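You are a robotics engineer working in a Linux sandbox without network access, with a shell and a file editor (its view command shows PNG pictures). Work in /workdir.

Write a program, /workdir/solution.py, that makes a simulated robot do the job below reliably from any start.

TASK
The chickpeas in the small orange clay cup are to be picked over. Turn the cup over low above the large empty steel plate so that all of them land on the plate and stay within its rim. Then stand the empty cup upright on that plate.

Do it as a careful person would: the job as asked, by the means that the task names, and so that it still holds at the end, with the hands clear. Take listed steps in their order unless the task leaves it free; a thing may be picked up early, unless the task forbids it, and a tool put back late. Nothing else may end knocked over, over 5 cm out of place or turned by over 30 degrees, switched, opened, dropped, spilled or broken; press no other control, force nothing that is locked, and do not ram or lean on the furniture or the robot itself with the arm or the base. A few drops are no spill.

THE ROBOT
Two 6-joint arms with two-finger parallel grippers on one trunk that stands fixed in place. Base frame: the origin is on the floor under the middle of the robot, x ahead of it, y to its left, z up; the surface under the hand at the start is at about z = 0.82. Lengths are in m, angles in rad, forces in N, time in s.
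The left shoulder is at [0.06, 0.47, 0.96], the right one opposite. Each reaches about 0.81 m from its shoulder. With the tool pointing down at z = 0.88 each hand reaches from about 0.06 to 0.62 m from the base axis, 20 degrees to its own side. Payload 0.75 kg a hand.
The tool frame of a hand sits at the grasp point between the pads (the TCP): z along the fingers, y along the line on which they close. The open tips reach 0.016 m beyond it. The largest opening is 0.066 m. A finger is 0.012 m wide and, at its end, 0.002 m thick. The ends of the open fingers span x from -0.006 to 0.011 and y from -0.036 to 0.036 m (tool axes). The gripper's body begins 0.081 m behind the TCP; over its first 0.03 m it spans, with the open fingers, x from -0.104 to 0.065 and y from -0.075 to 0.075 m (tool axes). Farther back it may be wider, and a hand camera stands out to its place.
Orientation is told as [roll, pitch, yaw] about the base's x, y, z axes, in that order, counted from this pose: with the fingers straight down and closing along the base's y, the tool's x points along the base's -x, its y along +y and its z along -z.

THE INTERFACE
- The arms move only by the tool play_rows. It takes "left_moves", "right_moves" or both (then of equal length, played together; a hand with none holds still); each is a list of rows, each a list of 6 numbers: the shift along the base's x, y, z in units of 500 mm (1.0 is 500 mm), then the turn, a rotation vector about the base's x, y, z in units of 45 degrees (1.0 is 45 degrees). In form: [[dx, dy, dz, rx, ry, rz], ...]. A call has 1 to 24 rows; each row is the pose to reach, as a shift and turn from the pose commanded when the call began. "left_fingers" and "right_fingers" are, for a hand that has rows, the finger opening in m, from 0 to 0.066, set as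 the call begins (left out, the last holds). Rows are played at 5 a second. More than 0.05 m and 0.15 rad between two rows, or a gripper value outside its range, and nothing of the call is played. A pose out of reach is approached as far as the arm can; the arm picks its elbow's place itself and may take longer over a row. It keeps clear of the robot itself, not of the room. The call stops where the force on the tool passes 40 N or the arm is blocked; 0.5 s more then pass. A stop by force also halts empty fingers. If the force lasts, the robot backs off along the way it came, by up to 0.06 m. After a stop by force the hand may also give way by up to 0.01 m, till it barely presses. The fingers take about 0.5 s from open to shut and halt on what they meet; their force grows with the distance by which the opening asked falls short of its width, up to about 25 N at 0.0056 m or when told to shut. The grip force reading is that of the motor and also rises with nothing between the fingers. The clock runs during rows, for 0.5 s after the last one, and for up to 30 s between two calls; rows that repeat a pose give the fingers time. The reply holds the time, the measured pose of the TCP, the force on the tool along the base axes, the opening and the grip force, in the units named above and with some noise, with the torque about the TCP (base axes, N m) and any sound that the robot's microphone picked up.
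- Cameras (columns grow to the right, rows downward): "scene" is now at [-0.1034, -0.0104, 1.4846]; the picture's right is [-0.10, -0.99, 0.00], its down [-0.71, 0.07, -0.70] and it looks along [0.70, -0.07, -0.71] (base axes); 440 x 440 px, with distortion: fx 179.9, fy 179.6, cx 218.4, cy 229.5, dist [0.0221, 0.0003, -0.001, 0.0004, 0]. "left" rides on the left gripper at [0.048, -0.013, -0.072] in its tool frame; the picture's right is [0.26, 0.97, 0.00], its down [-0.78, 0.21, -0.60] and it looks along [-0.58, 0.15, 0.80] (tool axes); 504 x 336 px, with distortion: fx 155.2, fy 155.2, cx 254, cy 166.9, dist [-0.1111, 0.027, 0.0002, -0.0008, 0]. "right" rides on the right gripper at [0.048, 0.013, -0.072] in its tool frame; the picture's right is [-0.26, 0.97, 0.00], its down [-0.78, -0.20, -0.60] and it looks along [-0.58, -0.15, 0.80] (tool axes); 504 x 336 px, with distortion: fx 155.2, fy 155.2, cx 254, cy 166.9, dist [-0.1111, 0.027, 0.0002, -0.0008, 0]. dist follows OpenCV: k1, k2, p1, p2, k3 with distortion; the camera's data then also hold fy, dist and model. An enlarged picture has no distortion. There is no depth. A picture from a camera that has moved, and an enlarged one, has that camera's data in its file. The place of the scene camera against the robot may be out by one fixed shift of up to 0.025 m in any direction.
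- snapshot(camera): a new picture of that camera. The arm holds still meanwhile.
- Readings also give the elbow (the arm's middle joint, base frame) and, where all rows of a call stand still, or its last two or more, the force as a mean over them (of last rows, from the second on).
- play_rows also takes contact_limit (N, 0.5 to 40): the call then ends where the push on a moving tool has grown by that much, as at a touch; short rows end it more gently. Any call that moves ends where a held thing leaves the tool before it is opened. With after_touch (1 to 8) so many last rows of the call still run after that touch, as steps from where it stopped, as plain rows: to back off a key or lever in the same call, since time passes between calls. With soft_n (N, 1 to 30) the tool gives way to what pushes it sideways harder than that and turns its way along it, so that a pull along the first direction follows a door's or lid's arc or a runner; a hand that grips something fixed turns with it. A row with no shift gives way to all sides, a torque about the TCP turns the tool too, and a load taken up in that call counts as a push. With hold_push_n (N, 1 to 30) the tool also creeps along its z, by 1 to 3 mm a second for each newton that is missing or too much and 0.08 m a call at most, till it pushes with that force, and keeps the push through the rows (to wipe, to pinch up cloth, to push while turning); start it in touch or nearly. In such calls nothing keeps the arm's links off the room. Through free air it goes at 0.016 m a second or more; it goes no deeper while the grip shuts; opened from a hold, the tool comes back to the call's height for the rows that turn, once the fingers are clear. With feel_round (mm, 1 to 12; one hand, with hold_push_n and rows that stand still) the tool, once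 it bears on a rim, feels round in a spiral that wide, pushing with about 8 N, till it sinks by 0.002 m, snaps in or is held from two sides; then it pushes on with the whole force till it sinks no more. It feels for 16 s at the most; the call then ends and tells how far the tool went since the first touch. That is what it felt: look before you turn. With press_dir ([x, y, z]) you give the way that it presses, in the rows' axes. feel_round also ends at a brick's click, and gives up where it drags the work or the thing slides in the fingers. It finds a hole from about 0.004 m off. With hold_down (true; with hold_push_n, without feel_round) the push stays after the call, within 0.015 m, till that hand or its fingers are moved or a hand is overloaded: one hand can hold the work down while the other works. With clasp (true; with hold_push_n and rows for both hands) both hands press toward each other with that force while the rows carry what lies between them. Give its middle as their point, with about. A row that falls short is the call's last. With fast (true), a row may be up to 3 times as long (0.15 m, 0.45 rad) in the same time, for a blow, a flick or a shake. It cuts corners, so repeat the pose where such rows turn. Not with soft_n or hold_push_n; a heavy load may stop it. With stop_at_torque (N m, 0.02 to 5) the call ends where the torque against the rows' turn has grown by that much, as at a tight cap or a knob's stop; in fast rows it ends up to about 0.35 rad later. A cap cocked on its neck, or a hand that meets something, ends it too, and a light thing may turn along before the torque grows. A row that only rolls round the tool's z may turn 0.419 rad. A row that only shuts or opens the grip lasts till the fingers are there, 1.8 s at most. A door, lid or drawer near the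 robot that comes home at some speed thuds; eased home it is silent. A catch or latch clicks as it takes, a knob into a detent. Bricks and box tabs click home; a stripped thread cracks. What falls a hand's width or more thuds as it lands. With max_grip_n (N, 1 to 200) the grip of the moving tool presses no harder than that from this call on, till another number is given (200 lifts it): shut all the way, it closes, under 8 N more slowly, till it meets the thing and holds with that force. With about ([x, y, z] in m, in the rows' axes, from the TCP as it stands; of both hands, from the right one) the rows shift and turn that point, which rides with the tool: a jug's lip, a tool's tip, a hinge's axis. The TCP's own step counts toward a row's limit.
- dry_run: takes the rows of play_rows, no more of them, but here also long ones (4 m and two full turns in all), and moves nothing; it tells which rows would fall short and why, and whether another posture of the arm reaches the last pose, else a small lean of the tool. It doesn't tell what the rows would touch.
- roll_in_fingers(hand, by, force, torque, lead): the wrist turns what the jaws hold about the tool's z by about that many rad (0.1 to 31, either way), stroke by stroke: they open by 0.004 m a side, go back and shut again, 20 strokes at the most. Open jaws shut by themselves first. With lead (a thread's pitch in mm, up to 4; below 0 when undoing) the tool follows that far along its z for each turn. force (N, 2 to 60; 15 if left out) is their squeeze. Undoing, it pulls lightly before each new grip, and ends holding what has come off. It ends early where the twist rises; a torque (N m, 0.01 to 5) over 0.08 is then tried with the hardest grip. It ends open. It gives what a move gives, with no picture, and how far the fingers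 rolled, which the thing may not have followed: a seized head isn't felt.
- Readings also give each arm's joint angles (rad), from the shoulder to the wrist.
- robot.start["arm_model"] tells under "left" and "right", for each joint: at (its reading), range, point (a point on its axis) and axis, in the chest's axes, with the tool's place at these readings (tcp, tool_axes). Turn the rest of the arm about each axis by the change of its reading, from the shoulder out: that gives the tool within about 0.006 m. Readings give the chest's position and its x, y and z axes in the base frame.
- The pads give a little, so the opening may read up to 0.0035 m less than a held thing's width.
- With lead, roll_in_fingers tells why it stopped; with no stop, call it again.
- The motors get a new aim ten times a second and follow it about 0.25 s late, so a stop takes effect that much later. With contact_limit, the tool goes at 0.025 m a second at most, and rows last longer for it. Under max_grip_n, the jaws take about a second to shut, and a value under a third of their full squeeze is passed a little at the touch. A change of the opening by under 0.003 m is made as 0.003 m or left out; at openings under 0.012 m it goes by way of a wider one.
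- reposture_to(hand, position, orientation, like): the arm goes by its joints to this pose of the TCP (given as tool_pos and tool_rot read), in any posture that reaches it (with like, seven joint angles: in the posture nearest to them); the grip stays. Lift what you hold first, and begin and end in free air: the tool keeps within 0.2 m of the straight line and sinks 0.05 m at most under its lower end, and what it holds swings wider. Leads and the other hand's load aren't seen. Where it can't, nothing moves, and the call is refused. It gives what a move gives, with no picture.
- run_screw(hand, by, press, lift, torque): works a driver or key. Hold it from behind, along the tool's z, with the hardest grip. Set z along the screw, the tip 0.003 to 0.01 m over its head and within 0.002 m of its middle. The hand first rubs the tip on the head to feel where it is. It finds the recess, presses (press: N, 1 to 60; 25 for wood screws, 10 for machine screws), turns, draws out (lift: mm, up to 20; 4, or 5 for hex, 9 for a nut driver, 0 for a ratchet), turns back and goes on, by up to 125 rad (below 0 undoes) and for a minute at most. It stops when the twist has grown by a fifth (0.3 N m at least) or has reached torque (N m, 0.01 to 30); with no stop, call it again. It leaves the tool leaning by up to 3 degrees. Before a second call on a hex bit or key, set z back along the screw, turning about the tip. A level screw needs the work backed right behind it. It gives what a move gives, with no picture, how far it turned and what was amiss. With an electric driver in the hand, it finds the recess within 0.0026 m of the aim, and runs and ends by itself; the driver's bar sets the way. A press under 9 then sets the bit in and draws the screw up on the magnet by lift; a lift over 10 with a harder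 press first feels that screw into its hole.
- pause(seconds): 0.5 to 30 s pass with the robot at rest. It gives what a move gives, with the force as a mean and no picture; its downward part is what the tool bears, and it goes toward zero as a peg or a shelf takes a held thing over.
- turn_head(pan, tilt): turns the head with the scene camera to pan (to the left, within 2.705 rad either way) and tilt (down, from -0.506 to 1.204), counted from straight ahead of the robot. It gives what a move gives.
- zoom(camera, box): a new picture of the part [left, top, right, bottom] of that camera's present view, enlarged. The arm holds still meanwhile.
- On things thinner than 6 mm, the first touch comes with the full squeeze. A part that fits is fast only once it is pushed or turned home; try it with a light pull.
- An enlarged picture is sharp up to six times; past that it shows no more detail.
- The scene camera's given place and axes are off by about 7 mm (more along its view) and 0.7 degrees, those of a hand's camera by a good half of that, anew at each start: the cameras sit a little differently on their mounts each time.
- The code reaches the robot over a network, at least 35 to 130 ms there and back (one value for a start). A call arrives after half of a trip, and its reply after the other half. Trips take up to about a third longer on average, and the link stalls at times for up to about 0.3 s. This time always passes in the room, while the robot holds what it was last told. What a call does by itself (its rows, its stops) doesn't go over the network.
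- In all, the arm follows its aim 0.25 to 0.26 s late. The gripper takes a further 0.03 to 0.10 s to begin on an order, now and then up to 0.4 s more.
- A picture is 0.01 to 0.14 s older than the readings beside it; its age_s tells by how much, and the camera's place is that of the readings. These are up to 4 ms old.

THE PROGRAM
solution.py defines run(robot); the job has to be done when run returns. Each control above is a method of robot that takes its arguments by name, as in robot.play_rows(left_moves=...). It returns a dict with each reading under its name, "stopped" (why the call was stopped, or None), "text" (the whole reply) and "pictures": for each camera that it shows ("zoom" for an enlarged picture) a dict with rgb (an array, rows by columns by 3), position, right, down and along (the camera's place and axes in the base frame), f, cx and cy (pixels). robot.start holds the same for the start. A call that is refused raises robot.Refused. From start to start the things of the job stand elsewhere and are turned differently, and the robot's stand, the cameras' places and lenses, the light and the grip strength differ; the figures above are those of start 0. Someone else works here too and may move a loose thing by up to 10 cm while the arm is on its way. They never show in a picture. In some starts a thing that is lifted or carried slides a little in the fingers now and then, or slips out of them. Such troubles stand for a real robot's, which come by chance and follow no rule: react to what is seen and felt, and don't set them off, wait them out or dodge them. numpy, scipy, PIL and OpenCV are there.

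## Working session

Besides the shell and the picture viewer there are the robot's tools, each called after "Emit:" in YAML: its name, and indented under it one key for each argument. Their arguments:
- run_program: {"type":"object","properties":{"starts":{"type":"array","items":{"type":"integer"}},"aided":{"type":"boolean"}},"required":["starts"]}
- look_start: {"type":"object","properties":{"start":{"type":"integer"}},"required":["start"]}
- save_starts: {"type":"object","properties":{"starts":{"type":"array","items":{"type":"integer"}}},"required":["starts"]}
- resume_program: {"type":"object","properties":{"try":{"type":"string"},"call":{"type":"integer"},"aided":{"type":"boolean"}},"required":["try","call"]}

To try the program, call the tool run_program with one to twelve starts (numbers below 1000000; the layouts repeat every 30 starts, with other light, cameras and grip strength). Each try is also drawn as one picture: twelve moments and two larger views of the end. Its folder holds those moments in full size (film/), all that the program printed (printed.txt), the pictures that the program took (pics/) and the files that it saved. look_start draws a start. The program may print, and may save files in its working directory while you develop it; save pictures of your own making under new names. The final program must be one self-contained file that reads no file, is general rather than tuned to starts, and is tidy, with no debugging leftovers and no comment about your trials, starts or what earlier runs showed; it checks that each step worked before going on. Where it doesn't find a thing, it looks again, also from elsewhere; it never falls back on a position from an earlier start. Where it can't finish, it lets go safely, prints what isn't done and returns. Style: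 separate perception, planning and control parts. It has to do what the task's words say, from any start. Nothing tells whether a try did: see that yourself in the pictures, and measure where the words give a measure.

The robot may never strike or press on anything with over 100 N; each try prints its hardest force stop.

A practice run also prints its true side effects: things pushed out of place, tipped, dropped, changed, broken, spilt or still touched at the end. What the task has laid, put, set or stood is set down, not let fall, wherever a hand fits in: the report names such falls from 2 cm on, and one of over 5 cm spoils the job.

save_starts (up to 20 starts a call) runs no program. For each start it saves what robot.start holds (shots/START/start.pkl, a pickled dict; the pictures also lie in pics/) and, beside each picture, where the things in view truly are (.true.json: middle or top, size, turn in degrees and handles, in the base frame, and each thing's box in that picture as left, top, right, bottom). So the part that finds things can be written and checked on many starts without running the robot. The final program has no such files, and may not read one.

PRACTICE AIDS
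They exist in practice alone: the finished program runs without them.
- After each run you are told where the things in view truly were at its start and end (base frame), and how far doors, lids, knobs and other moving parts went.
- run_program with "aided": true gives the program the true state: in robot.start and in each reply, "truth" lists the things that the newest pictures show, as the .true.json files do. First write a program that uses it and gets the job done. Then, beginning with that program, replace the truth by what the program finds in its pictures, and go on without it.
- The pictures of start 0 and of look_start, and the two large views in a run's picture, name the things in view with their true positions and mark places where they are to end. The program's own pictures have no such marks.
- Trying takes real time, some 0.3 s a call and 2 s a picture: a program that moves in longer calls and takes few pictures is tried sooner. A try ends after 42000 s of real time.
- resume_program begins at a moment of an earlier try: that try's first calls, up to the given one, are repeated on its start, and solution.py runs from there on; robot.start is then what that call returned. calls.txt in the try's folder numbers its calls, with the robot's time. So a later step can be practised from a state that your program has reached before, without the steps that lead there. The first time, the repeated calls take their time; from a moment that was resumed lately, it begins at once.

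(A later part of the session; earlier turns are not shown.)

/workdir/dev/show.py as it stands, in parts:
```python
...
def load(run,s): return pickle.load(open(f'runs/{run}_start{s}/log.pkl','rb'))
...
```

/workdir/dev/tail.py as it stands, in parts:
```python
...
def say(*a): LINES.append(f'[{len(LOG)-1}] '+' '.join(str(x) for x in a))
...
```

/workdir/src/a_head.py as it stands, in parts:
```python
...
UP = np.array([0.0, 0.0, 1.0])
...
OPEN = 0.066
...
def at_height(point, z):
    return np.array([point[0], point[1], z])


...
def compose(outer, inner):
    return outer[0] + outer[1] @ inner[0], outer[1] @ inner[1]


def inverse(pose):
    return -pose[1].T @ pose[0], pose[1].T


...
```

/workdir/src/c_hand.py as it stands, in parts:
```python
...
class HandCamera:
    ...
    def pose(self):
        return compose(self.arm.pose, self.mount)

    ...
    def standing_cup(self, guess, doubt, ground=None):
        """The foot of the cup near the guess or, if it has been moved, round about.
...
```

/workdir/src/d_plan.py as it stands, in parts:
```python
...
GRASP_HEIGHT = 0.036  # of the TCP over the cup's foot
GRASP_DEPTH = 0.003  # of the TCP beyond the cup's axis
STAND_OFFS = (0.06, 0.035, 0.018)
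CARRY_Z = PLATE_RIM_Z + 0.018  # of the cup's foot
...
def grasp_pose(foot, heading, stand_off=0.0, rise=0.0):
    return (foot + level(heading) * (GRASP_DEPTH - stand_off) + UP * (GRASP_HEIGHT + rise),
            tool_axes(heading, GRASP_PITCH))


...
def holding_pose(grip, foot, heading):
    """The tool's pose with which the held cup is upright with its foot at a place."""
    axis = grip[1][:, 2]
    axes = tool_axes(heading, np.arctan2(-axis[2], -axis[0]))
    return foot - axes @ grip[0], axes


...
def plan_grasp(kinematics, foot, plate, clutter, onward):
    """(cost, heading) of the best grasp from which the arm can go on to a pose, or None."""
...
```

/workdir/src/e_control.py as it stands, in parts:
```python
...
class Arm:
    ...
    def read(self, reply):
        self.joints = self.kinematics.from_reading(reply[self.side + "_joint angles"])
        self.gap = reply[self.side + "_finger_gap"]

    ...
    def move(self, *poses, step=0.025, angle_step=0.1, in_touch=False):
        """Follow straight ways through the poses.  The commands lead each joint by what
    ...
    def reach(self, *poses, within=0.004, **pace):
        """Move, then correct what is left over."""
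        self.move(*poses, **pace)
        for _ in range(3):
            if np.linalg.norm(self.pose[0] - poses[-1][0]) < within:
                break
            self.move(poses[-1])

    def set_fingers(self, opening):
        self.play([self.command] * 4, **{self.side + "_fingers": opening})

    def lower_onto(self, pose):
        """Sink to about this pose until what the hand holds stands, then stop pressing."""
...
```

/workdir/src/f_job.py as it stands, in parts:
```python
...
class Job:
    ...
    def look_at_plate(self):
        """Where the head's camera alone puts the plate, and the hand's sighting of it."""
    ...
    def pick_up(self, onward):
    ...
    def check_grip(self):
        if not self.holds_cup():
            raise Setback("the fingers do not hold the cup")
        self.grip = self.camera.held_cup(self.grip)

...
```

```bash
cd /workdir && cp solution.py dev/sol_009.py && python3 -c "
import pickle,numpy as np
np.set_printoptions(suppress=True,precision=4)
LOG,F=pickle.load(open('runs/009_start19/log.pkl','rb'))
for i in (27,28,29,30):
    n,k,r=LOG[i]; print(i,n,{a:(np.array(b) if 'moves' in a else b) for a,b in k.items()}, r.get('left_finger_gap'), r.get('left_grasp_force'), list(r.keys()) if i==29 else '')
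"
cat > solution.py <<'EOF'
import numpy as np
def run(robot):
    box=[120,60,400,300]
    for i in range(10):
        r=robot.play_rows(left_moves=[[0,0,0.006/0.5,0,0,0]])
        print(i,r['t'],r['left_tool_pos'],r['left_finger_gap'],r['left_grasp_force'],r['stopped'])
        robot.snapshot(camera='left')
    for i in range(6):
        r=robot.play_rows(left_moves=[[0,0.015/0.5*(1 if i<3 else -1),0,0,0,0]])
        print(i,r['t'],r['left_tool_pos'],r['left_finger_gap'],r['left_grasp_force'],r['stopped'])
        robot.snapshot(camera='left')
EOF
```

```text
27 zoom {'camera': 'left', 'box': [135, 0, 362, 314]} None None 
28 play_rows {'left_moves': array([[0., 0., 0., 0., 0., 0.],
       [0., 0., 0., 0., 0., 0.],
       [0., 0., 0., 0., 0., 0.],
       [0., 0., 0., 0., 0., 0.]]), 'left_fingers': 0.0} 0.0549 32.7 
29 zoom {'camera': 'left', 'box': [136, 0, 363, 316]} None None ['stopped', 'text', '0.93 times; it has an f, cx and cy of its own', 'pictures']
30 play_rows {'left_moves': array([[ 0.0042, -0.0046,  0.0733, -0.0351, -0.0112,  0.0049],
       [ 0.005 , -0.0031,  0.095 , -0.0296, -0.006 ,  0.0054],
       [ 0.0058, -0.0016,  0.1166, -0.024 , -0.0008,  0.006 ],
       [ 0.0065, -0.0001,  0.1383, -0.0185,  0.0045,  0.0066],
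       [ 0.0065, -0.0001,  0.1383, -0.0185,  0.0045,  0.0066]])} 0.0 20.0 
```

Emit:
resume_program:
  try: "009_start19"
  call: 29

```text
start 19: the program ran to its end; ended at 42 s after 32 calls; force stops 0; side effects: clay cup is still touched; picture: runs/010_start19/film.png
truly, at the start (base frame, m): clay cup middle [0.431, -0.129, 0.855], turned -6.0 degrees; thali plate middle [0.427, 0.16, 0.833], turned -17.0 degrees; puri press lid middle [0.551, -0.29, 0.857], turned to -0.0 degrees (shut 0.0, open 105.0)
truly, at the end (base frame, m): clay cup middle [0.431, -0.127, 0.903], turned -5.0 degrees; thali plate middle [0.427, 0.16, 0.833], turned -17.0 degrees; puri press lid middle [0.551, -0.29, 0.857], turned to -0.0 degrees (shut 0.0, open 105.0); utensil drawer middle [0.493, -0.15, 0.679], slid to 0.0 (shut 0.0, open 0.336); churn pot middle [0.7, 0.05, 0.906], turned 180.0 degrees; churn paddle middle [0.7, 0.05, 0.889], turned to -0.0 degrees (shut 0.0, open 360.0); churn crank middle [0.73, -0.004, 1.022], turned to -0.0 degrees (shut 0.0, open 360.0); dough ball middle [0.45, -0.54, 0.839]; thali plate middle [0.45, -0.57, 0.833], turned 180.0 degrees; dough ball middle [0.45, -0.6, 0.839]; churn head middle [0.752, 0.05, 1.066], slid to -0.0 (shut 0.0, open 0.14)
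truly, parts that move: puri press lid turns from 0 (shut) to 105 (open) degrees: -0 at the start, -0 to -0 on the way, -0 at the end; hand mill crank turns from 0 (shut) to 360 (open) degrees: -0 at the start, -0 to -0 on the way, -0 at the end; churn paddle turns from 0 (shut) to 360 (open) degrees: -0 at the start, -0 to -0 on the way, -0 at the end; churn head slides from 0 (shut) to 140 (open) mm: -0 at the start, -0 to -0 on the way, -0 at the end; churn crank turns from 0 (shut) to 360 (open) degrees: -0 at the start, -0 to -0 on the way, -0 at the end; masala drawer slides from 0 (shut) to 336 (open) mm: 0 at the start, 0 to 0 on the way, 0 at the end; utensil drawer slides from 0 (shut) to 336 (open) mm: 0 at the start, 0 to 0 on the way, 0 at the end
0 28.0 [0.4264, -0.141, 0.8585] 0.0549 32.2 None
1 28.9 [0.4262, -0.1407, 0.8584] 0.0549 32.3 None
2 29.9 [0.4259, -0.1398, 0.8585] 0.0549 33.3 None
3 30.8 [0.4262, -0.1387, 0.8587] 0.0549 33.4 None
4 31.8 [0.4258, -0.138, 0.8588] 0.0549 32.6 None
5 32.7 [0.4251, -0.137, 0.8589] 0.0549 32.9 None
6 33.6 [0.4255, -0.1371, 0.8619] 0.0549 32.7 None
7 34.8 [0.4255, -0.1377, 0.8715] 0.0553 33.1 None
8 35.7 [0.4252, -0.1374, 0.8727] 0.0553 33.2 None
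9 36.6 [0.4257, -0.1384, 0.8795] 0.0553 33.0 None
0 37.5 [0.4269, -0.125, 0.8874] 0.0553 32.9 None
1 38.4 [0.4267, -0.1103, 0.8884] 0.0553 32.9 None
2 39.4 [0.4268, -0.0956, 0.8895] 0.0553 33.4 None
3 40.2 [0.4296, -0.1085, 0.9162] 0.0553 33.0 None
4 41.2 [0.4298, -0.1238, 0.9156] 0.0553 33.0 None
5 42.1 [0.4296, -0.1383, 0.9149] 0.0553 33.5 None
```

```bash
cd /workdir && cat > solution.py <<'EOF'
import numpy as np
def run(robot):
    rows=np.array([[ 0.0042, -0.0046,  0.0733, -0.0351, -0.0112,  0.0049],
       [ 0.005 , -0.0031,  0.095 , -0.0296, -0.006 ,  0.0054],
       [ 0.0058, -0.0016,  0.1166, -0.024 , -0.0008,  0.006 ],
       [ 0.0065, -0.0001,  0.1383, -0.0185,  0.0045,  0.0066],
       [ 0.0065, -0.0001,  0.1383, -0.0185,  0.0045,  0.0066]])
    r=robot.play_rows(left_moves=rows[:3].tolist())
    print(r['t'],r['left_tool_pos'],r['left_finger_gap'],r['left_grasp_force'],r['stopped'])
    robot.snapshot(camera='left')
    r=robot.play_rows(left_moves=(rows[3:]-rows[2]).tolist())
    print(r['t'],r['left_tool_pos'],r['left_finger_gap'],r['left_grasp_force'],r['stopped'])
    robot.snapshot(camera='left')
    for i in range(6):
        r=robot.play_rows(left_moves=[[0,k*0.015/0.5*(1 if i%2==0 else -1),0,0,0,0] for k in range(1,6)])
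        print(i,r['t'],r['left_tool_pos'],r['left_finger_gap'],r['left_grasp_force'],r['stopped'])
        robot.snapshot(camera='left')
EOF
```

```text
(no output)
```

Emit:
resume_program:
  try: "009_start19"
  call: 29

```text
start 19: the program ran to its end; ended at 41 s after 16 calls; force stops 0; side effects: clay cup tipped; spilled 5 ml or g; something was spilt; picture: runs/011_start19/film.png
truly, at the start (base frame, m): clay cup middle [0.431, -0.129, 0.855], turned -6.0 degrees; thali plate middle [0.427, 0.16, 0.833], turned -17.0 degrees; puri press lid middle [0.551, -0.29, 0.857], turned to -0.0 degrees (shut 0.0, open 105.0)
truly, at the end (base frame, m): clay cup middle [0.4, -0.101, 0.848], turned 78.0 degrees; thali plate middle [0.427, 0.16, 0.833], turned -17.0 degrees; puri press lid middle [0.551, -0.29, 0.857], turned to -0.0 degrees (shut 0.0, open 105.0); utensil drawer middle [0.493, -0.15, 0.679], slid to 0.0 (shut 0.0, open 0.336); churn pot middle [0.7, 0.05, 0.906], turned 180.0 degrees; churn paddle middle [0.7, 0.05, 0.889], turned to -0.0 degrees (shut 0.0, open 360.0); churn crank middle [0.73, -0.004, 1.022], turned to -0.0 degrees (shut 0.0, open 360.0); dough ball middle [0.45, -0.54, 0.839]; thali plate middle [0.45, -0.57, 0.833], turned 180.0 degrees; dough ball middle [0.45, -0.6, 0.839]; churn head middle [0.752, 0.05, 1.066], slid to -0.0 (shut 0.0, open 0.14)
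truly, parts that move: puri press lid turns from 0 (shut) to 105 (open) degrees: -0 at the start, -0 to -0 on the way, -0 at the end; utensil drawer slides from 0 (shut) to 336 (open) mm: 0 at the start, 0 to 0 on the way, 0 at the end; churn paddle turns from 0 (shut) to 360 (open) degrees: -0 at the start, -0 to -0 on the way, -0 at the end; churn crank turns from 0 (shut) to 360 (open) degrees: -0 at the start, -0 to -0 on the way, -0 at the end; churn head slides from 0 (shut) to 140 (open) mm: -0 at the start, -0 to -0 on the way, -0 at the end; hand mill crank turns from 0 (shut) to 360 (open) degrees: -0 at the start, -0 to -0 on the way, -0 at the end
29.3 [0.4288, -0.1396, 0.8864] 0.0 21.1 stopped in row 3 (left hand): the held thing left the tool; the commanded pose is now the measured one
30.4 [0.4272, -0.1383, 0.8852] 0.0 21.1 None
0 32.1 [0.4267, -0.0655, 0.8839] 0.0 20.7 None
1 33.8 [0.4301, -0.1369, 0.9054] 0.0 21.2 None
2 35.5 [0.4269, -0.0648, 0.8834] 0.0 20.8 None
3 37.2 [0.4306, -0.1371, 0.9049] 0.0 21.1 None
4 38.9 [0.4271, -0.0655, 0.8842] 0.0 21.2 None
5 40.6 [0.4304, -0.1365, 0.9061] 0.0 21.1 None
```

```bash
cd /workdir && ls runs/011_start19/film runs/011_start19/pics; cat runs/011_start19/calls.txt | tail -20; python3 dev/mont.py pics/a.png 3 500 runs/009_start19/pics/029* runs/011_start19/pics/*left.png 2>&1 | tail -3; cat dev/mont.py
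```

```text
runs/011_start19/film:
00_27s.png
01_27s.png
02_32s.png
03_32s.png
04_32s.png
05_32s.png
06_37s.png
07_37s.png
08_37s.png
09_37s.png
10_41s.png
11_41s.png

runs/011_start19/pics:
035_zoom.json
035_zoom.png
037_left.json
037_left.png
039_left.json
039_left.png
042_left.json
042_left.png
044_left.json
044_left.png
046_left.json
046_left.png
049_left.json
049_left.png
051_left.json
051_left.png
053_left.json
053_left.png
26 25.3 s play_rows
27 25.4 s zoom
28 27.1 s play_rows
29 27.2 s zoom
30 29.3 s play_rows
31 29.4 s snapshot
32 30.4 s play_rows
33 30.5 s snapshot
34 32.1 s play_rows
35 32.2 s snapshot
36 33.8 s play_rows
37 33.9 s snapshot
38 35.5 s play_rows
39 35.6 s snapshot
40 37.2 s play_rows
41 37.3 s snapshot
42 38.9 s play_rows
43 39.0 s snapshot
44 40.6 s play_rows
45 40.7 s snapshot
    fp = builtins.open(filename, "rb")
FileNotFoundError: [Errno 2] No such file or directory: 'runs/009_start19/pics/029*'
import sys
from PIL import Image, ImageDraw
def mont(files,out,cols=4,w=440):
    ims=[Image.open(f).convert('RGB') if isinstance(f,str) else f for f in files]
    ims=[im.resize((w,int(im.height*w/im.width)),Image.LANCZOS) for im in ims]
    rows=[ims[i:i+cols] for i in range(0,len(ims),cols)]
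    W=Image.new('RGB',(w*min(cols,len(ims)),sum(max(i.height for i in r) for r in rows))); y=0;k=0
    for r in rows:
        for j,im in enumerate(r):
            W.paste(im,(j*w,y))
            if isinstance(files[k],str): ImageDraw.Draw(W).text((j*w+3,y+3),'/'.join(files[k].split('/')[-3:]),fill=(255,255,0))
            k+=1
        y+=max(i.height for i in r)
    W.save(out)
if __name__=='__main__': mont(sys.argv[4:],sys.argv[1],int(sys.argv[2]),int(sys.argv[3]))
```

```bash
cd /workdir && python3 dev/mont.py pics/a.png 3 450 runs/011_start19/pics/035_zoom.png runs/011_start19/pics/037_left.png runs/011_start19/pics/039_left.png runs/010_start19/pics/0{47,49,53}_left.png 2>&1 | tail -1; ls runs/010_start19/pics | grep png | tr '\n' ' '
```

```text
FileNotFoundError: [Errno 2] No such file or directory: 'runs/010_start19/pics/053_left.png'
034_zoom.png 036_left.png 039_left.png 041_left.png 043_left.png 045_left.png 047_left.png 049_left.png 052_left.png 054_left.png 056_left.png 058_left.png 060_left.png 062_left.png 065_left.png 067_left.png 069_left.png 
```

```bash
cd /workdir && python3 dev/mont.py pics/a.png 3 450 runs/011_start19/pics/035_zoom.png runs/011_start19/pics/037_left.png runs/011_start19/pics/039_left.png runs/010_start19/pics/0{49,52,69}_left.png
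```

```text
(no output)
```

View /workdir/pics/a.png

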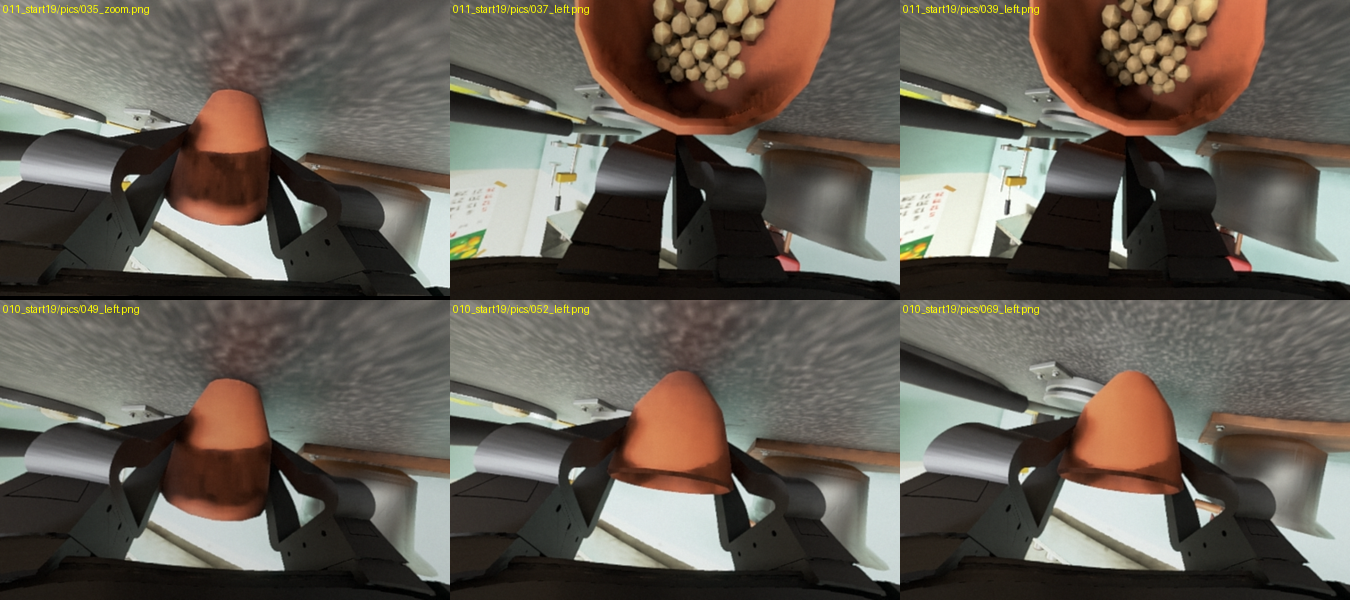

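```bash
cd /workdir && cat > dev/exp_slip.py <<'EOF'
import numpy as np
def cup(r):
    for t in r.get('truth') or []:
        if 'cup' in str(t.get('name')): return {k:v for k,v in t.items() if k not in('name','box','size')}
def show(robot,r,tag=''):
    s=robot.snapshot(camera='left')
    print(tag,r['t'],r['left_tool_pos'],r['left_finger_gap'],r['left_grasp_force'],(r['stopped'] or '')[:60],cup(s))
def run(robot):
    rows=np.array([[ 0.0042, -0.0046,  0.0733, -0.0351, -0.0112,  0.0049],
       [ 0.005 , -0.0031,  0.095 , -0.0296, -0.006 ,  0.0054],
       [ 0.0058, -0.0016,  0.1166, -0.024 , -0.0008,  0.006 ],
       [ 0.0065, -0.0001,  0.1383, -0.0185,  0.0045,  0.0066],
       [ 0.0065, -0.0001,  0.1383, -0.0185,  0.0045,  0.0066]])
    PRE
    show(robot,r,'shut')
    r=robot.play_rows(left_moves=rows.tolist()); show(robot,r,'lift')
    for i in range(2):
        r=robot.play_rows(left_moves=[[0,k*0.015/0.5*(1 if i%2==0 else -1),0,0,0,0] for k in range(1,6)]); show(robot,r)
EOF
sed 's/    PRE/    r=robot.play_rows(left_moves=[[0]*6]*4,left_fingers=0.057)/' dev/exp_slip.py > solution.py
```

```text
(no output)
```

Emit:
resume_program:
  try: "009_start19"
  call: 27
  aided: true

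```text
start 19: the program ran to its end; ended at 33 s after 8 calls; force stops 0; side effects: clay cup tipped; spilled 5 ml or g; something was spilt; picture: runs/012_start19/film.png
truly, at the start (base frame, m): clay cup middle [0.431, -0.129, 0.855], turned -6.0 degrees; thali plate middle [0.427, 0.16, 0.833], turned -17.0 degrees; puri press lid middle [0.551, -0.29, 0.857], turned to -0.0 degrees (shut 0.0, open 105.0)
truly, at the end (base frame, m): clay cup middle [0.411, -0.119, 0.848], turned 43.0 degrees; thali plate middle [0.427, 0.16, 0.833], turned -17.0 degrees; puri press lid middle [0.551, -0.29, 0.857], turned to -0.0 degrees (shut 0.0, open 105.0); utensil drawer middle [0.493, -0.15, 0.679], slid to 0.0 (shut 0.0, open 0.336); churn pot middle [0.7, 0.05, 0.906], turned 180.0 degrees; churn paddle middle [0.7, 0.05, 0.889], turned to -0.0 degrees (shut 0.0, open 360.0); churn crank middle [0.73, -0.004, 1.022], turned to -0.0 degrees (shut 0.0, open 360.0); dough ball middle [0.45, -0.54, 0.839]; thali plate middle [0.45, -0.57, 0.833], turned 180.0 degrees; dough ball middle [0.45, -0.6, 0.839]; churn head middle [0.752, 0.05, 1.066], slid to -0.0 (shut 0.0, open 0.14)
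truly, parts that move: puri press lid turns from 0 (shut) to 105 (open) degrees: -0 at the start, -0 to -0 on the way, -0 at the end; hand mill crank turns from 0 (shut) to 360 (open) degrees: -0 at the start, -0 to -0 on the way, -0 at the end; churn paddle turns from 0 (shut) to 360 (open) degrees: -0 at the start, -0 to -0 on the way, -0 at the end; churn head slides from 0 (shut) to 140 (open) mm: -0 at the start, -0 to -0 on the way, -0 at the end; churn crank turns from 0 (shut) to 360 (open) degrees: -0 at the start, -0 to -0 on the way, -0 at the end; masala drawer slides from 0 (shut) to 336 (open) mm: 0 at the start, 0 to 0 on the way, 0 at the end; utensil drawer slides from 0 (shut) to 336 (open) mm: 0 at the start, 0 to 0 on the way, 0 at the end
shut 27.0 [0.4265, -0.1411, 0.8589] 0.057 0.1  {'centre': [0.431, -0.129, 0.855], 'yaw': -6.0, 'tilt': 0, 'foot_top_z': [0.82, 0.89]}
lift 29.3 [0.4297, -0.1396, 0.8952] 0.0578 0.8  {'centre': [0.411, -0.119, 0.848], 'yaw': 43.0, 'tilt': 85, 'foot_top_z': [0.801, 0.896]}
 31.0 [0.4307, -0.0668, 0.9051] 0.058 0.0  {'centre': [0.411, -0.119, 0.848], 'yaw': 43.0, 'tilt': 85, 'foot_top_z': [0.801, 0.896]}
 32.9 [0.4329, -0.1393, 0.9277] 0.058 0.1  {'centre': [0.411, -0.119, 0.848], 'yaw': 43.0, 'tilt': 85, 'foot_top_z': [0.801, 0.896]}
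```

```bash
cd /workdir && python3 - <<'EOF'
s=open('dev/exp_slip.py').read()
s=s.replace('    PRE\n','''    d=np.array([np.cos(-.6),np.sin(-.6),0])*0.016/0.5
    r=robot.play_rows(left_moves=[[*d*k,0,0,0] for k in (.33,.66,1,1)]); show(robot,r,'deeper')
    r=robot.play_rows(left_moves=[[0]*6]*4,left_fingers=0.0)
''')
open('solution.py','w').write(s)
EOF
```

```text
(no output)
```

Emit:
resume_program:
  try: "009_start19"
  call: 27
  aided: true

```text
start 19: the program ran to its end; ended at 34 s after 10 calls; force stops 0; side effects: clay cup is still touched; picture: runs/013_start19/film.png
truly, at the start (base frame, m): clay cup middle [0.431, -0.129, 0.855], turned -6.0 degrees; thali plate middle [0.427, 0.16, 0.833], turned -17.0 degrees; puri press lid middle [0.551, -0.29, 0.857], turned to -0.0 degrees (shut 0.0, open 105.0)
truly, at the end (base frame, m): clay cup middle [0.436, -0.129, 0.923], turned -7.0 degrees; thali plate middle [0.427, 0.16, 0.833], turned -17.0 degrees; puri press lid middle [0.551, -0.29, 0.857], turned to -0.0 degrees (shut 0.0, open 105.0); utensil drawer middle [0.493, -0.15, 0.679], slid to 0.0 (shut 0.0, open 0.336); churn pot middle [0.7, 0.05, 0.906], turned 180.0 degrees; churn paddle middle [0.7, 0.05, 0.889], turned to -0.0 degrees (shut 0.0, open 360.0); churn crank middle [0.73, -0.004, 1.022], turned to -0.0 degrees (shut 0.0, open 360.0); dough ball middle [0.45, -0.54, 0.839]; thali plate middle [0.45, -0.57, 0.833], turned 180.0 degrees; dough ball middle [0.45, -0.6, 0.839]; churn head middle [0.752, 0.05, 1.066], slid to -0.0 (shut 0.0, open 0.14)
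truly, parts that move: puri press lid turns from 0 (shut) to 105 (open) degrees: -0 at the start, -0 to -0 on the way, -0 at the end; utensil drawer slides from 0 (shut) to 336 (open) mm: 0 at the start, 0 to 0 on the way, 0 at the end; churn paddle turns from 0 (shut) to 360 (open) degrees: -0 at the start, -0 to -0 on the way, -0 at the end; churn crank turns from 0 (shut) to 360 (open) degrees: -0 at the start, -0 to -0 on the way, -0 at the end; churn head slides from 0 (shut) to 140 (open) mm: -0 at the start, -0 to -0 on the way, -0 at the end; hand mill crank turns from 0 (shut) to 360 (open) degrees: -0 at the start, -0 to -0 on the way, -0 at the end
deeper 26.8 [0.4387, -0.15, 0.858] 0.0659 0.0  {'centre': [0.431, -0.129, 0.855], 'yaw': -6.0, 'tilt': 0, 'foot_top_z': [0.82, 0.89]}
shut 28.5 [0.4402, -0.15, 0.8587] 0.0528 33.1  {'centre': [0.432, -0.13, 0.856], 'yaw': -6.0, 'tilt': 0, 'foot_top_z': [0.82, 0.891]}
lift 30.2 [0.4417, -0.1489, 0.8877] 0.0528 33.2  {'centre': [0.432, -0.129, 0.886], 'yaw': -6.0, 'tilt': 3, 'foot_top_z': [0.849, 0.923]}
 31.9 [0.4434, -0.0756, 0.9009] 0.0521 30.3  {'centre': [0.434, -0.055, 0.901], 'yaw': -7.0, 'tilt': 1, 'foot_top_z': [0.865, 0.937]}
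 33.7 [0.446, -0.1482, 0.9244] 0.0521 29.9  {'centre': [0.436, -0.129, 0.923], 'yaw': -7.0, 'tilt': 3, 'foot_top_z': [0.886, 0.96]}
```

```bash
cd /workdir && grep -nE "^\[(14[0-9]|15[0-2]|19[0-6])\]" runs/009_start12/trace.txt | cut -c1-200; cat dev/lk.py; python3 dev/lk.py 009 4 330 12:147,149,193,195,100,103,286,288
```

```text
204:[140]   move t=150.7 left [515. 201. 859.] err(f,l,z) [-0.5  1.7 -0.5] ang [0.2 0.  0.1] bend 0.67 str 0.678 gap 0.0659 F [-11.4, 9.5, 3.7] lag2 [35.5  3.9]
205:[141]     fit ('0.99', array([547.3, 202.8, 822.9]), 'tilt 0.6') 0.1s
206:[142]   move t=152.2 left [533. 201. 858.] err(f,l,z) [ 0.5 -0.3 -0.7] ang [-0.3 -0.  -0.1] bend 0.64 str 0.697 gap 0.0659 F [-12.1, 8.4, 5.5] lag2 [36.9  5.3]
207:[143]     fit ('0.94', array([547.6, 203.1, 822.8]), 'tilt 0.5') 0.1s
208:[144]   move t=153.8 left [551. 203. 859.] err(f,l,z) [-0.  -0.2  0.2] ang [ 0.2 -0.1 -0.1] bend 0.62 str 0.718 gap 0.0659 F [-12.9, 9.7, 3.5] lag2 [37.1  5.5]
209:[145]     fit ('0.89', array([547.7, 203.6, 822.6]), 'tilt 0.1') 0.1s
210:[146] == holds_cup t=155.5
211:[147]     fit ('0.75', array([549.3, 202.4, 823.2]), 'tilt 4.0') 0.3s
212:[147]   HELD t=155.5 mid(f,l,up) [-5.3 -0.5  0.2] pitch 40.0 side 0.7 gap 0.0559
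213:[148]   move t=157.5 left [551. 206. 894.] err(f,l,z) [-1.3  0.9 -5.1] ang [0.6 0.7 0.4] bend 0.63 str 0.737 gap 0.057 F [2.3, -1.2, -9.9] lag2 [46.9  5.5]
214:[148] == holds_cup t=157.5
215:[149]     fit ('0.93', array([558.4, 205.7, 843.7]), 'tilt 21.4') 0.2s
216:[149]   HELD t=157.5 mid(f,l,up) [ -4.8  -0.6 -17.4] pitch 62.0 side 1.4 gap 0.057
217:[149] == tie_scene_to_hand t=157.5
218:[149] == stand_on_plate t=157.5
219:[150]   move t=160.1 left [505. 382. 916.] err(f,l,z) [-0.3  0.5  2.5] ang [ 0.1 -0.5 -0.1] bend 0.55 str 0.633 gap 0.057 F [14.7, -5.0, -3.9] lag2 [38.8 -2.7]
220:[151]     fit ('1.00', array([493.2, 183.2, 846. ]), 'tilt 0.0') 0.2s
221:[152]     fit ('1.00', array([493.1, 183. , 846. ]), 'tilt 0.0') 0.1s
278:[190]   move t=201.2 left [547. 206. 858.] err(f,l,z) [-0.8  0.1 -1.1] ang [-0.4 -0.1  0.4] bend 0.62 str 0.710 gap 0.0659 F [-12.5, 10.2, 4.6] lag2 [39.   6.6]
279:[191]     fit ('0.86', array([544.8, 206. , 822.5]), 'tilt 0.1') 0.2s
280:[192] == holds_cup t=203.0
281:[193]     fit ('0.75', array([545. , 203.8, 823.3]), 'tilt 2.6') 0.2s
282:[193]   HELD t=203.0 mid(f,l,up) [-3.4 -0.2  2.1] pitch 36.2 side 2.3 gap 0.0556
283:[194]   move t=204.8 left [548. 211. 894.] err(f,l,z) [-0.   2.7 -3.8] ang [0.5 0.2 0.2] bend 0.64 str 0.713 gap 0.0564 F [1.9, 0.0, -9.7] lag2 [44.2  6.6]
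284:[194] == holds_cup t=204.8
285:[195]     fit ('0.94', array([560.1, 211.8, 846.9]), 'tilt 28.7') 0.2s
286:[195]   HELD t=204.8 mid(f,l,up) [ -4.7   0.  -15.6] pitch 65.0 side 0.8 gap 0.0564
287:[195] == tie_scene_to_hand t=204.8
288:[195] == stand_on_plate t=204.8
289:[196]   move t=207.4 left [506. 380. 916.] err(f,l,z) [ 1.3 -1.3  5. ] ang [-0.1 -0.8 -0.3] bend 0.61 str 0.650 gap 0.0562 F [7.4, -2.6, -8.1] lag2 [34.6 -3. ]
"""lk.py RUN cols width start:idx,idx ... (negative = from last picture; 'all')  -> pics/a.png with fits"""
import sys,pickle,glob,cv2,numpy as np; sys.path.insert(0,'dev')
from mont import mont
from PIL import Image, ImageDraw
def get(run,s): return pickle.load(open(f'runs/{run}_start{s}/log.pkl','rb'))
def pics(LOG): return [i for i,(n,k,r) in enumerate(LOG) if r.get('pictures')]
def image(LOG,F,i,label='',gamma=1):
    p=list(LOG[i][2]['pictures'].values())[0]; im=np.ascontiguousarray((255*(p['rgb']/255)**gamma).astype(np.uint8))
    for j,pose,f in F:
        if j==i and f:
            for u in f[1]: cv2.circle(im,tuple(np.round(u).astype(int)),1,(0,255,0),-1)
    im=Image.fromarray(im); ImageDraw.Draw(im).text((3,3),f'{label} {i}',fill=(255,255,0)); return im
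if __name__=='__main__':
    run,cols,w=sys.argv[1],int(sys.argv[2]),int(sys.argv[3]); ims=[]
    for a in sys.argv[4:]:
        ss,idx=a.split(':')
        for s in ss.split(','):
            LOG,F=get(run,s); P=pics(LOG)
            for i in (P[1:] if idx=='all' else map(int,idx.split(','))): ims.append(image(LOG,F,P[i] if i<0 else i,s))
    mont(ims,'pics/a.png',cols,w)
```

View /workdir/pics/a.png

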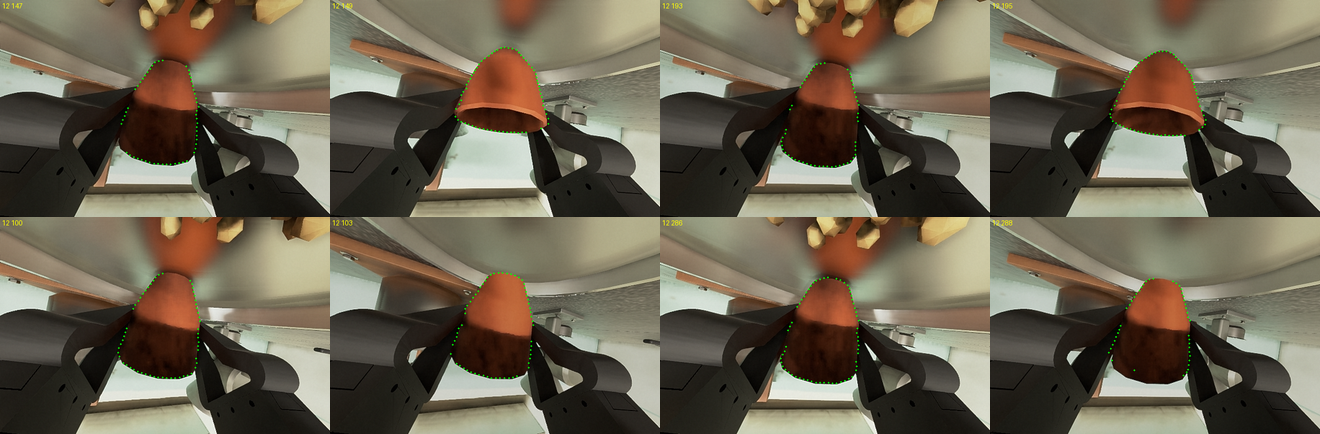

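```bash
cd /workdir
cat > dev/exp_lift.py <<'EOF'

# ---- experiment: repeated lifts
def _attempt(self):
    arm=self.arm=min(self.arms,key=lambda a: (plan_grasp(a.kinematics,self.cup,self.plate,self.clutter,grasp_pose(at_height(self.cup,CARRY_Z),0.0)) or [9])[0])
    self.look_at_plate()
    self.pick_up(grasp_pose(at_height(self.cup,CARRY_Z),0.0))
    home=self.cup.copy(); heading=arm.heading; cam=self.camera
    for cycle in range(10):
        for d in ([-0.05,0,0],[0,0,0]):
            arm.move(holding_pose(self.grip,at_height(home,CARRY_Z)+d,heading),step=0.018); self.check_grip()
        arm.reach(holding_pose(self.grip, home + UP * 0.012, heading), step=0.01)
        arm.lower_onto(holding_pose(self.grip, home, heading))
        self.cup = compose(arm.pose, self.grip)[0]
        arm.set_fingers(OPEN); self.grip=None
        for _ in range(3):
            self.cup=cam.standing_cup(self.cup,0.012)
            if np.linalg.norm(arm.pose[0]-grasp_pose(self.cup,heading)[0])<0.003: break
            arm.move(grasp_pose(self.cup,heading),step=0.007)
        say('== cycle',cycle)
        self.grip = compose(inverse(arm.pose), (self.cup, np.eye(3)))
        arm.set_fingers(0.0); self.check_grip()
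        arm.reach(holding_pose(self.grip, at_height(self.cup, CARRY_Z), heading), step=0.012, within=0.006)
        self.check_grip()
    return True
Job.attempt=_attempt; Job.ATTEMPTS=1
EOF
cat dev/build.sh; dev/build.sh dev; sed -i 's/^GRASP_DEPTH = 0.003/GRASP_DEPTH = 0.019/; s/^STAND_OFFS = .*/STAND_OFFS = (0.076, 0.05, 0.033, 0.016)/' solution.py; cat dev/exp_lift.py >> solution.py
```

```text
#!/bin/sh
cd /workdir; cat src/[a-f]_*.py > solution.py
[ "$1" = dev ] && cat dev/tail.py >> solution.py
python -m py_compile solution.py
```

Emit:
run_program:
  starts: [19,12,18]

```text
start 19: the program ran to its end; ended at 186 s after 179 calls; force stops 0; side effects: clay cup is still touched; picture: runs/014_start19/film.png
truly, at the start (base frame, m): clay cup middle [0.431, -0.129, 0.855], turned -6.0 degrees; thali plate middle [0.427, 0.16, 0.833], turned -17.0 degrees; puri press lid middle [0.551, -0.29, 0.857], turned to -0.0 degrees (shut 0.0, open 105.0)
truly, at the end (base frame, m): clay cup middle [0.428, -0.124, 0.899], turned -23.0 degrees; thali plate middle [0.427, 0.16, 0.833], turned -17.0 degrees; puri press lid middle [0.551, -0.29, 0.857], turned to -0.0 degrees (shut 0.0, open 105.0); utensil drawer middle [0.493, -0.15, 0.679], slid to 0.0 (shut 0.0, open 0.336); churn pot middle [0.7, 0.05, 0.906], turned 180.0 degrees; churn paddle middle [0.7, 0.05, 0.889], turned to -0.0 degrees (shut 0.0, open 360.0); churn crank middle [0.73, -0.004, 1.022], turned to -0.0 degrees (shut 0.0, open 360.0); churn head middle [0.752, 0.05, 1.066], slid to -0.0 (shut 0.0, open 0.14); dough ball middle [0.45, -0.54, 0.839]; hand mill crank middle [0.64, 0.316, 0.898], turned to -0.0 degrees (shut 0.0, open 360.0)
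truly, parts that move: puri press lid turns from 0 (shut) to 105 (open) degrees: -0 at the start, -0 to -0 on the way, -0 at the end; hand mill crank turns from 0 (shut) to 360 (open) degrees: -0 at the start, -0 to -0 on the way, -0 at the end; churn paddle turns from 0 (shut) to 360 (open) degrees: -0 at the start, -0 to -0 on the way, -0 at the end; churn crank turns from 0 (shut) to 360 (open) degrees: -0 at the start, -0 to -0 on the way, -0 at the end; churn head slides from 0 (shut) to 140 (open) mm: -0 at the start, -0 to -0 on the way, -0 at the end; utensil drawer slides from 0 (shut) to 336 (open) mm: 0 at the start, 0 to 0 on the way, 0 at the end
Done.

start 12: the program ran to its end; ended at 133 s after 139 calls; force stops 0; side effects: clay cup is still touched; picture: runs/014_start12/film.png
truly, at the start (base frame, m): clay cup middle [0.466, -0.072, 0.855], turned -42.0 degrees; thali plate middle [0.484, 0.164, 0.833], turned 178.0 degrees; hand mill crank middle [0.69, 0.316, 0.898], turned to -0.0 degrees (shut 0.0, open 360.0); puri press lid middle [0.601, -0.29, 0.857], turned to -0.0 degrees (shut 0.0, open 105.0)
truly, at the end (base frame, m): clay cup middle [0.475, -0.072, 0.874], turned -29.0 degrees; thali plate middle [0.484, 0.164, 0.833], turned 178.0 degrees; utensil drawer middle [0.543, -0.15, 0.679], slid to 0.0 (shut 0.0, open 0.336); puri press lid middle [0.601, -0.29, 0.857], turned to -0.0 degrees (shut 0.0, open 105.0); churn pot middle [0.75, 0.05, 0.906], turned 180.0 degrees; churn paddle middle [0.75, 0.05, 0.889], turned to -0.0 degrees (shut 0.0, open 360.0); churn crank middle [0.78, -0.004, 1.022], turned to -0.0 degrees (shut 0.0, open 360.0); churn head middle [0.802, 0.05, 1.066], slid to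 -0.0 (shut 0.0, open 0.14); hand mill crank middle [0.69, 0.316, 0.898], turned to -0.0 degrees (shut 0.0, open 360.0)
truly, parts that move: hand mill crank turns from 0 (shut) to 360 (open) degrees: -0 at the start, -0 to -0 on the way, -0 at the end; puri press lid turns from 0 (shut) to 105 (open) degrees: -0 at the start, -0 to -0 on the way, -0 at the end; churn paddle turns from 0 (shut) to 360 (open) degrees: -0 at the start, -0 to -0 on the way, -0 at the end; churn crank turns from 0 (shut) to 360 (open) degrees: -0 at the start, -0 to -0 on the way, -0 at the end; churn head slides from 0 (shut) to 140 (open) mm: -0 at the start, -0 to -0 on the way, -0 at the end; utensil drawer slides from 0 (shut) to 336 (open) mm: 0 at the start, 0 to 0 on the way, 0 at the end
Setback: the cup is not to be seen between the fingers
Setback: the cup is not to be seen between the fingers
Not done: standing the cup on the plate, pouring the chickpeas

start 18: the program ran to its end; ended at 167 s after 167 calls; force stops 0; side effects: none; picture: runs/014_start18/film.png
truly, at the start (base frame, m): clay cup middle [0.487, -0.163, 0.855], turned 65.0 degrees; thali plate middle [0.491, 0.123, 0.833], turned 172.0 degrees; puri press lid middle [0.601, -0.29, 0.857], turned to -0.0 degrees (shut 0.0, open 105.0)
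truly, at the end (base frame, m): clay cup middle [0.49, -0.163, 0.855], turned 46.0 degrees; thali plate middle [0.491, 0.123, 0.833], turned 172.0 degrees; puri press lid middle [0.601, -0.29, 0.857], turned to -0.0 degrees (shut 0.0, open 105.0); utensil drawer middle [0.543, -0.15, 0.679], slid to 0.0 (shut 0.0, open 0.336); churn pot middle [0.75, 0.05, 0.906], turned 180.0 degrees; churn paddle middle [0.75, 0.05, 0.889], turned to -0.0 degrees (shut 0.0, open 360.0); churn crank middle [0.78, -0.004, 1.022], turned to -0.0 degrees (shut 0.0, open 360.0); dough ball middle [0.5, -0.54, 0.839]; churn head middle [0.802, 0.05, 1.066], slid to -0.0 (shut 0.0, open 0.14); thali plate middle [0.5, -0.57, 0.833], turned 180.0 degrees
truly, parts that move: puri press lid turns from 0 (shut) to 105 (open) degrees: -0 at the start, -0 to -0 on the way, -0 at the end; churn crank turns from 0 (shut) to 360 (open) degrees: -0 at the start, -0 to -0 on the way, -0 at the end; churn paddle turns from 0 (shut) to 360 (open) degrees: -0 at the start, -0 to -0 on the way, -0 at the end; utensil drawer slides from 0 (shut) to 336 (open) mm: 0 at the start, 0 to 0 on the way, 0 at the end; churn head slides from 0 (shut) to 140 (open) mm: -0 at the start, -0 to -0 on the way, -0 at the end
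Setback: the cup is not to be seen between the fingers
Not done: standing the cup on the plate, pouring the chickpeas
```

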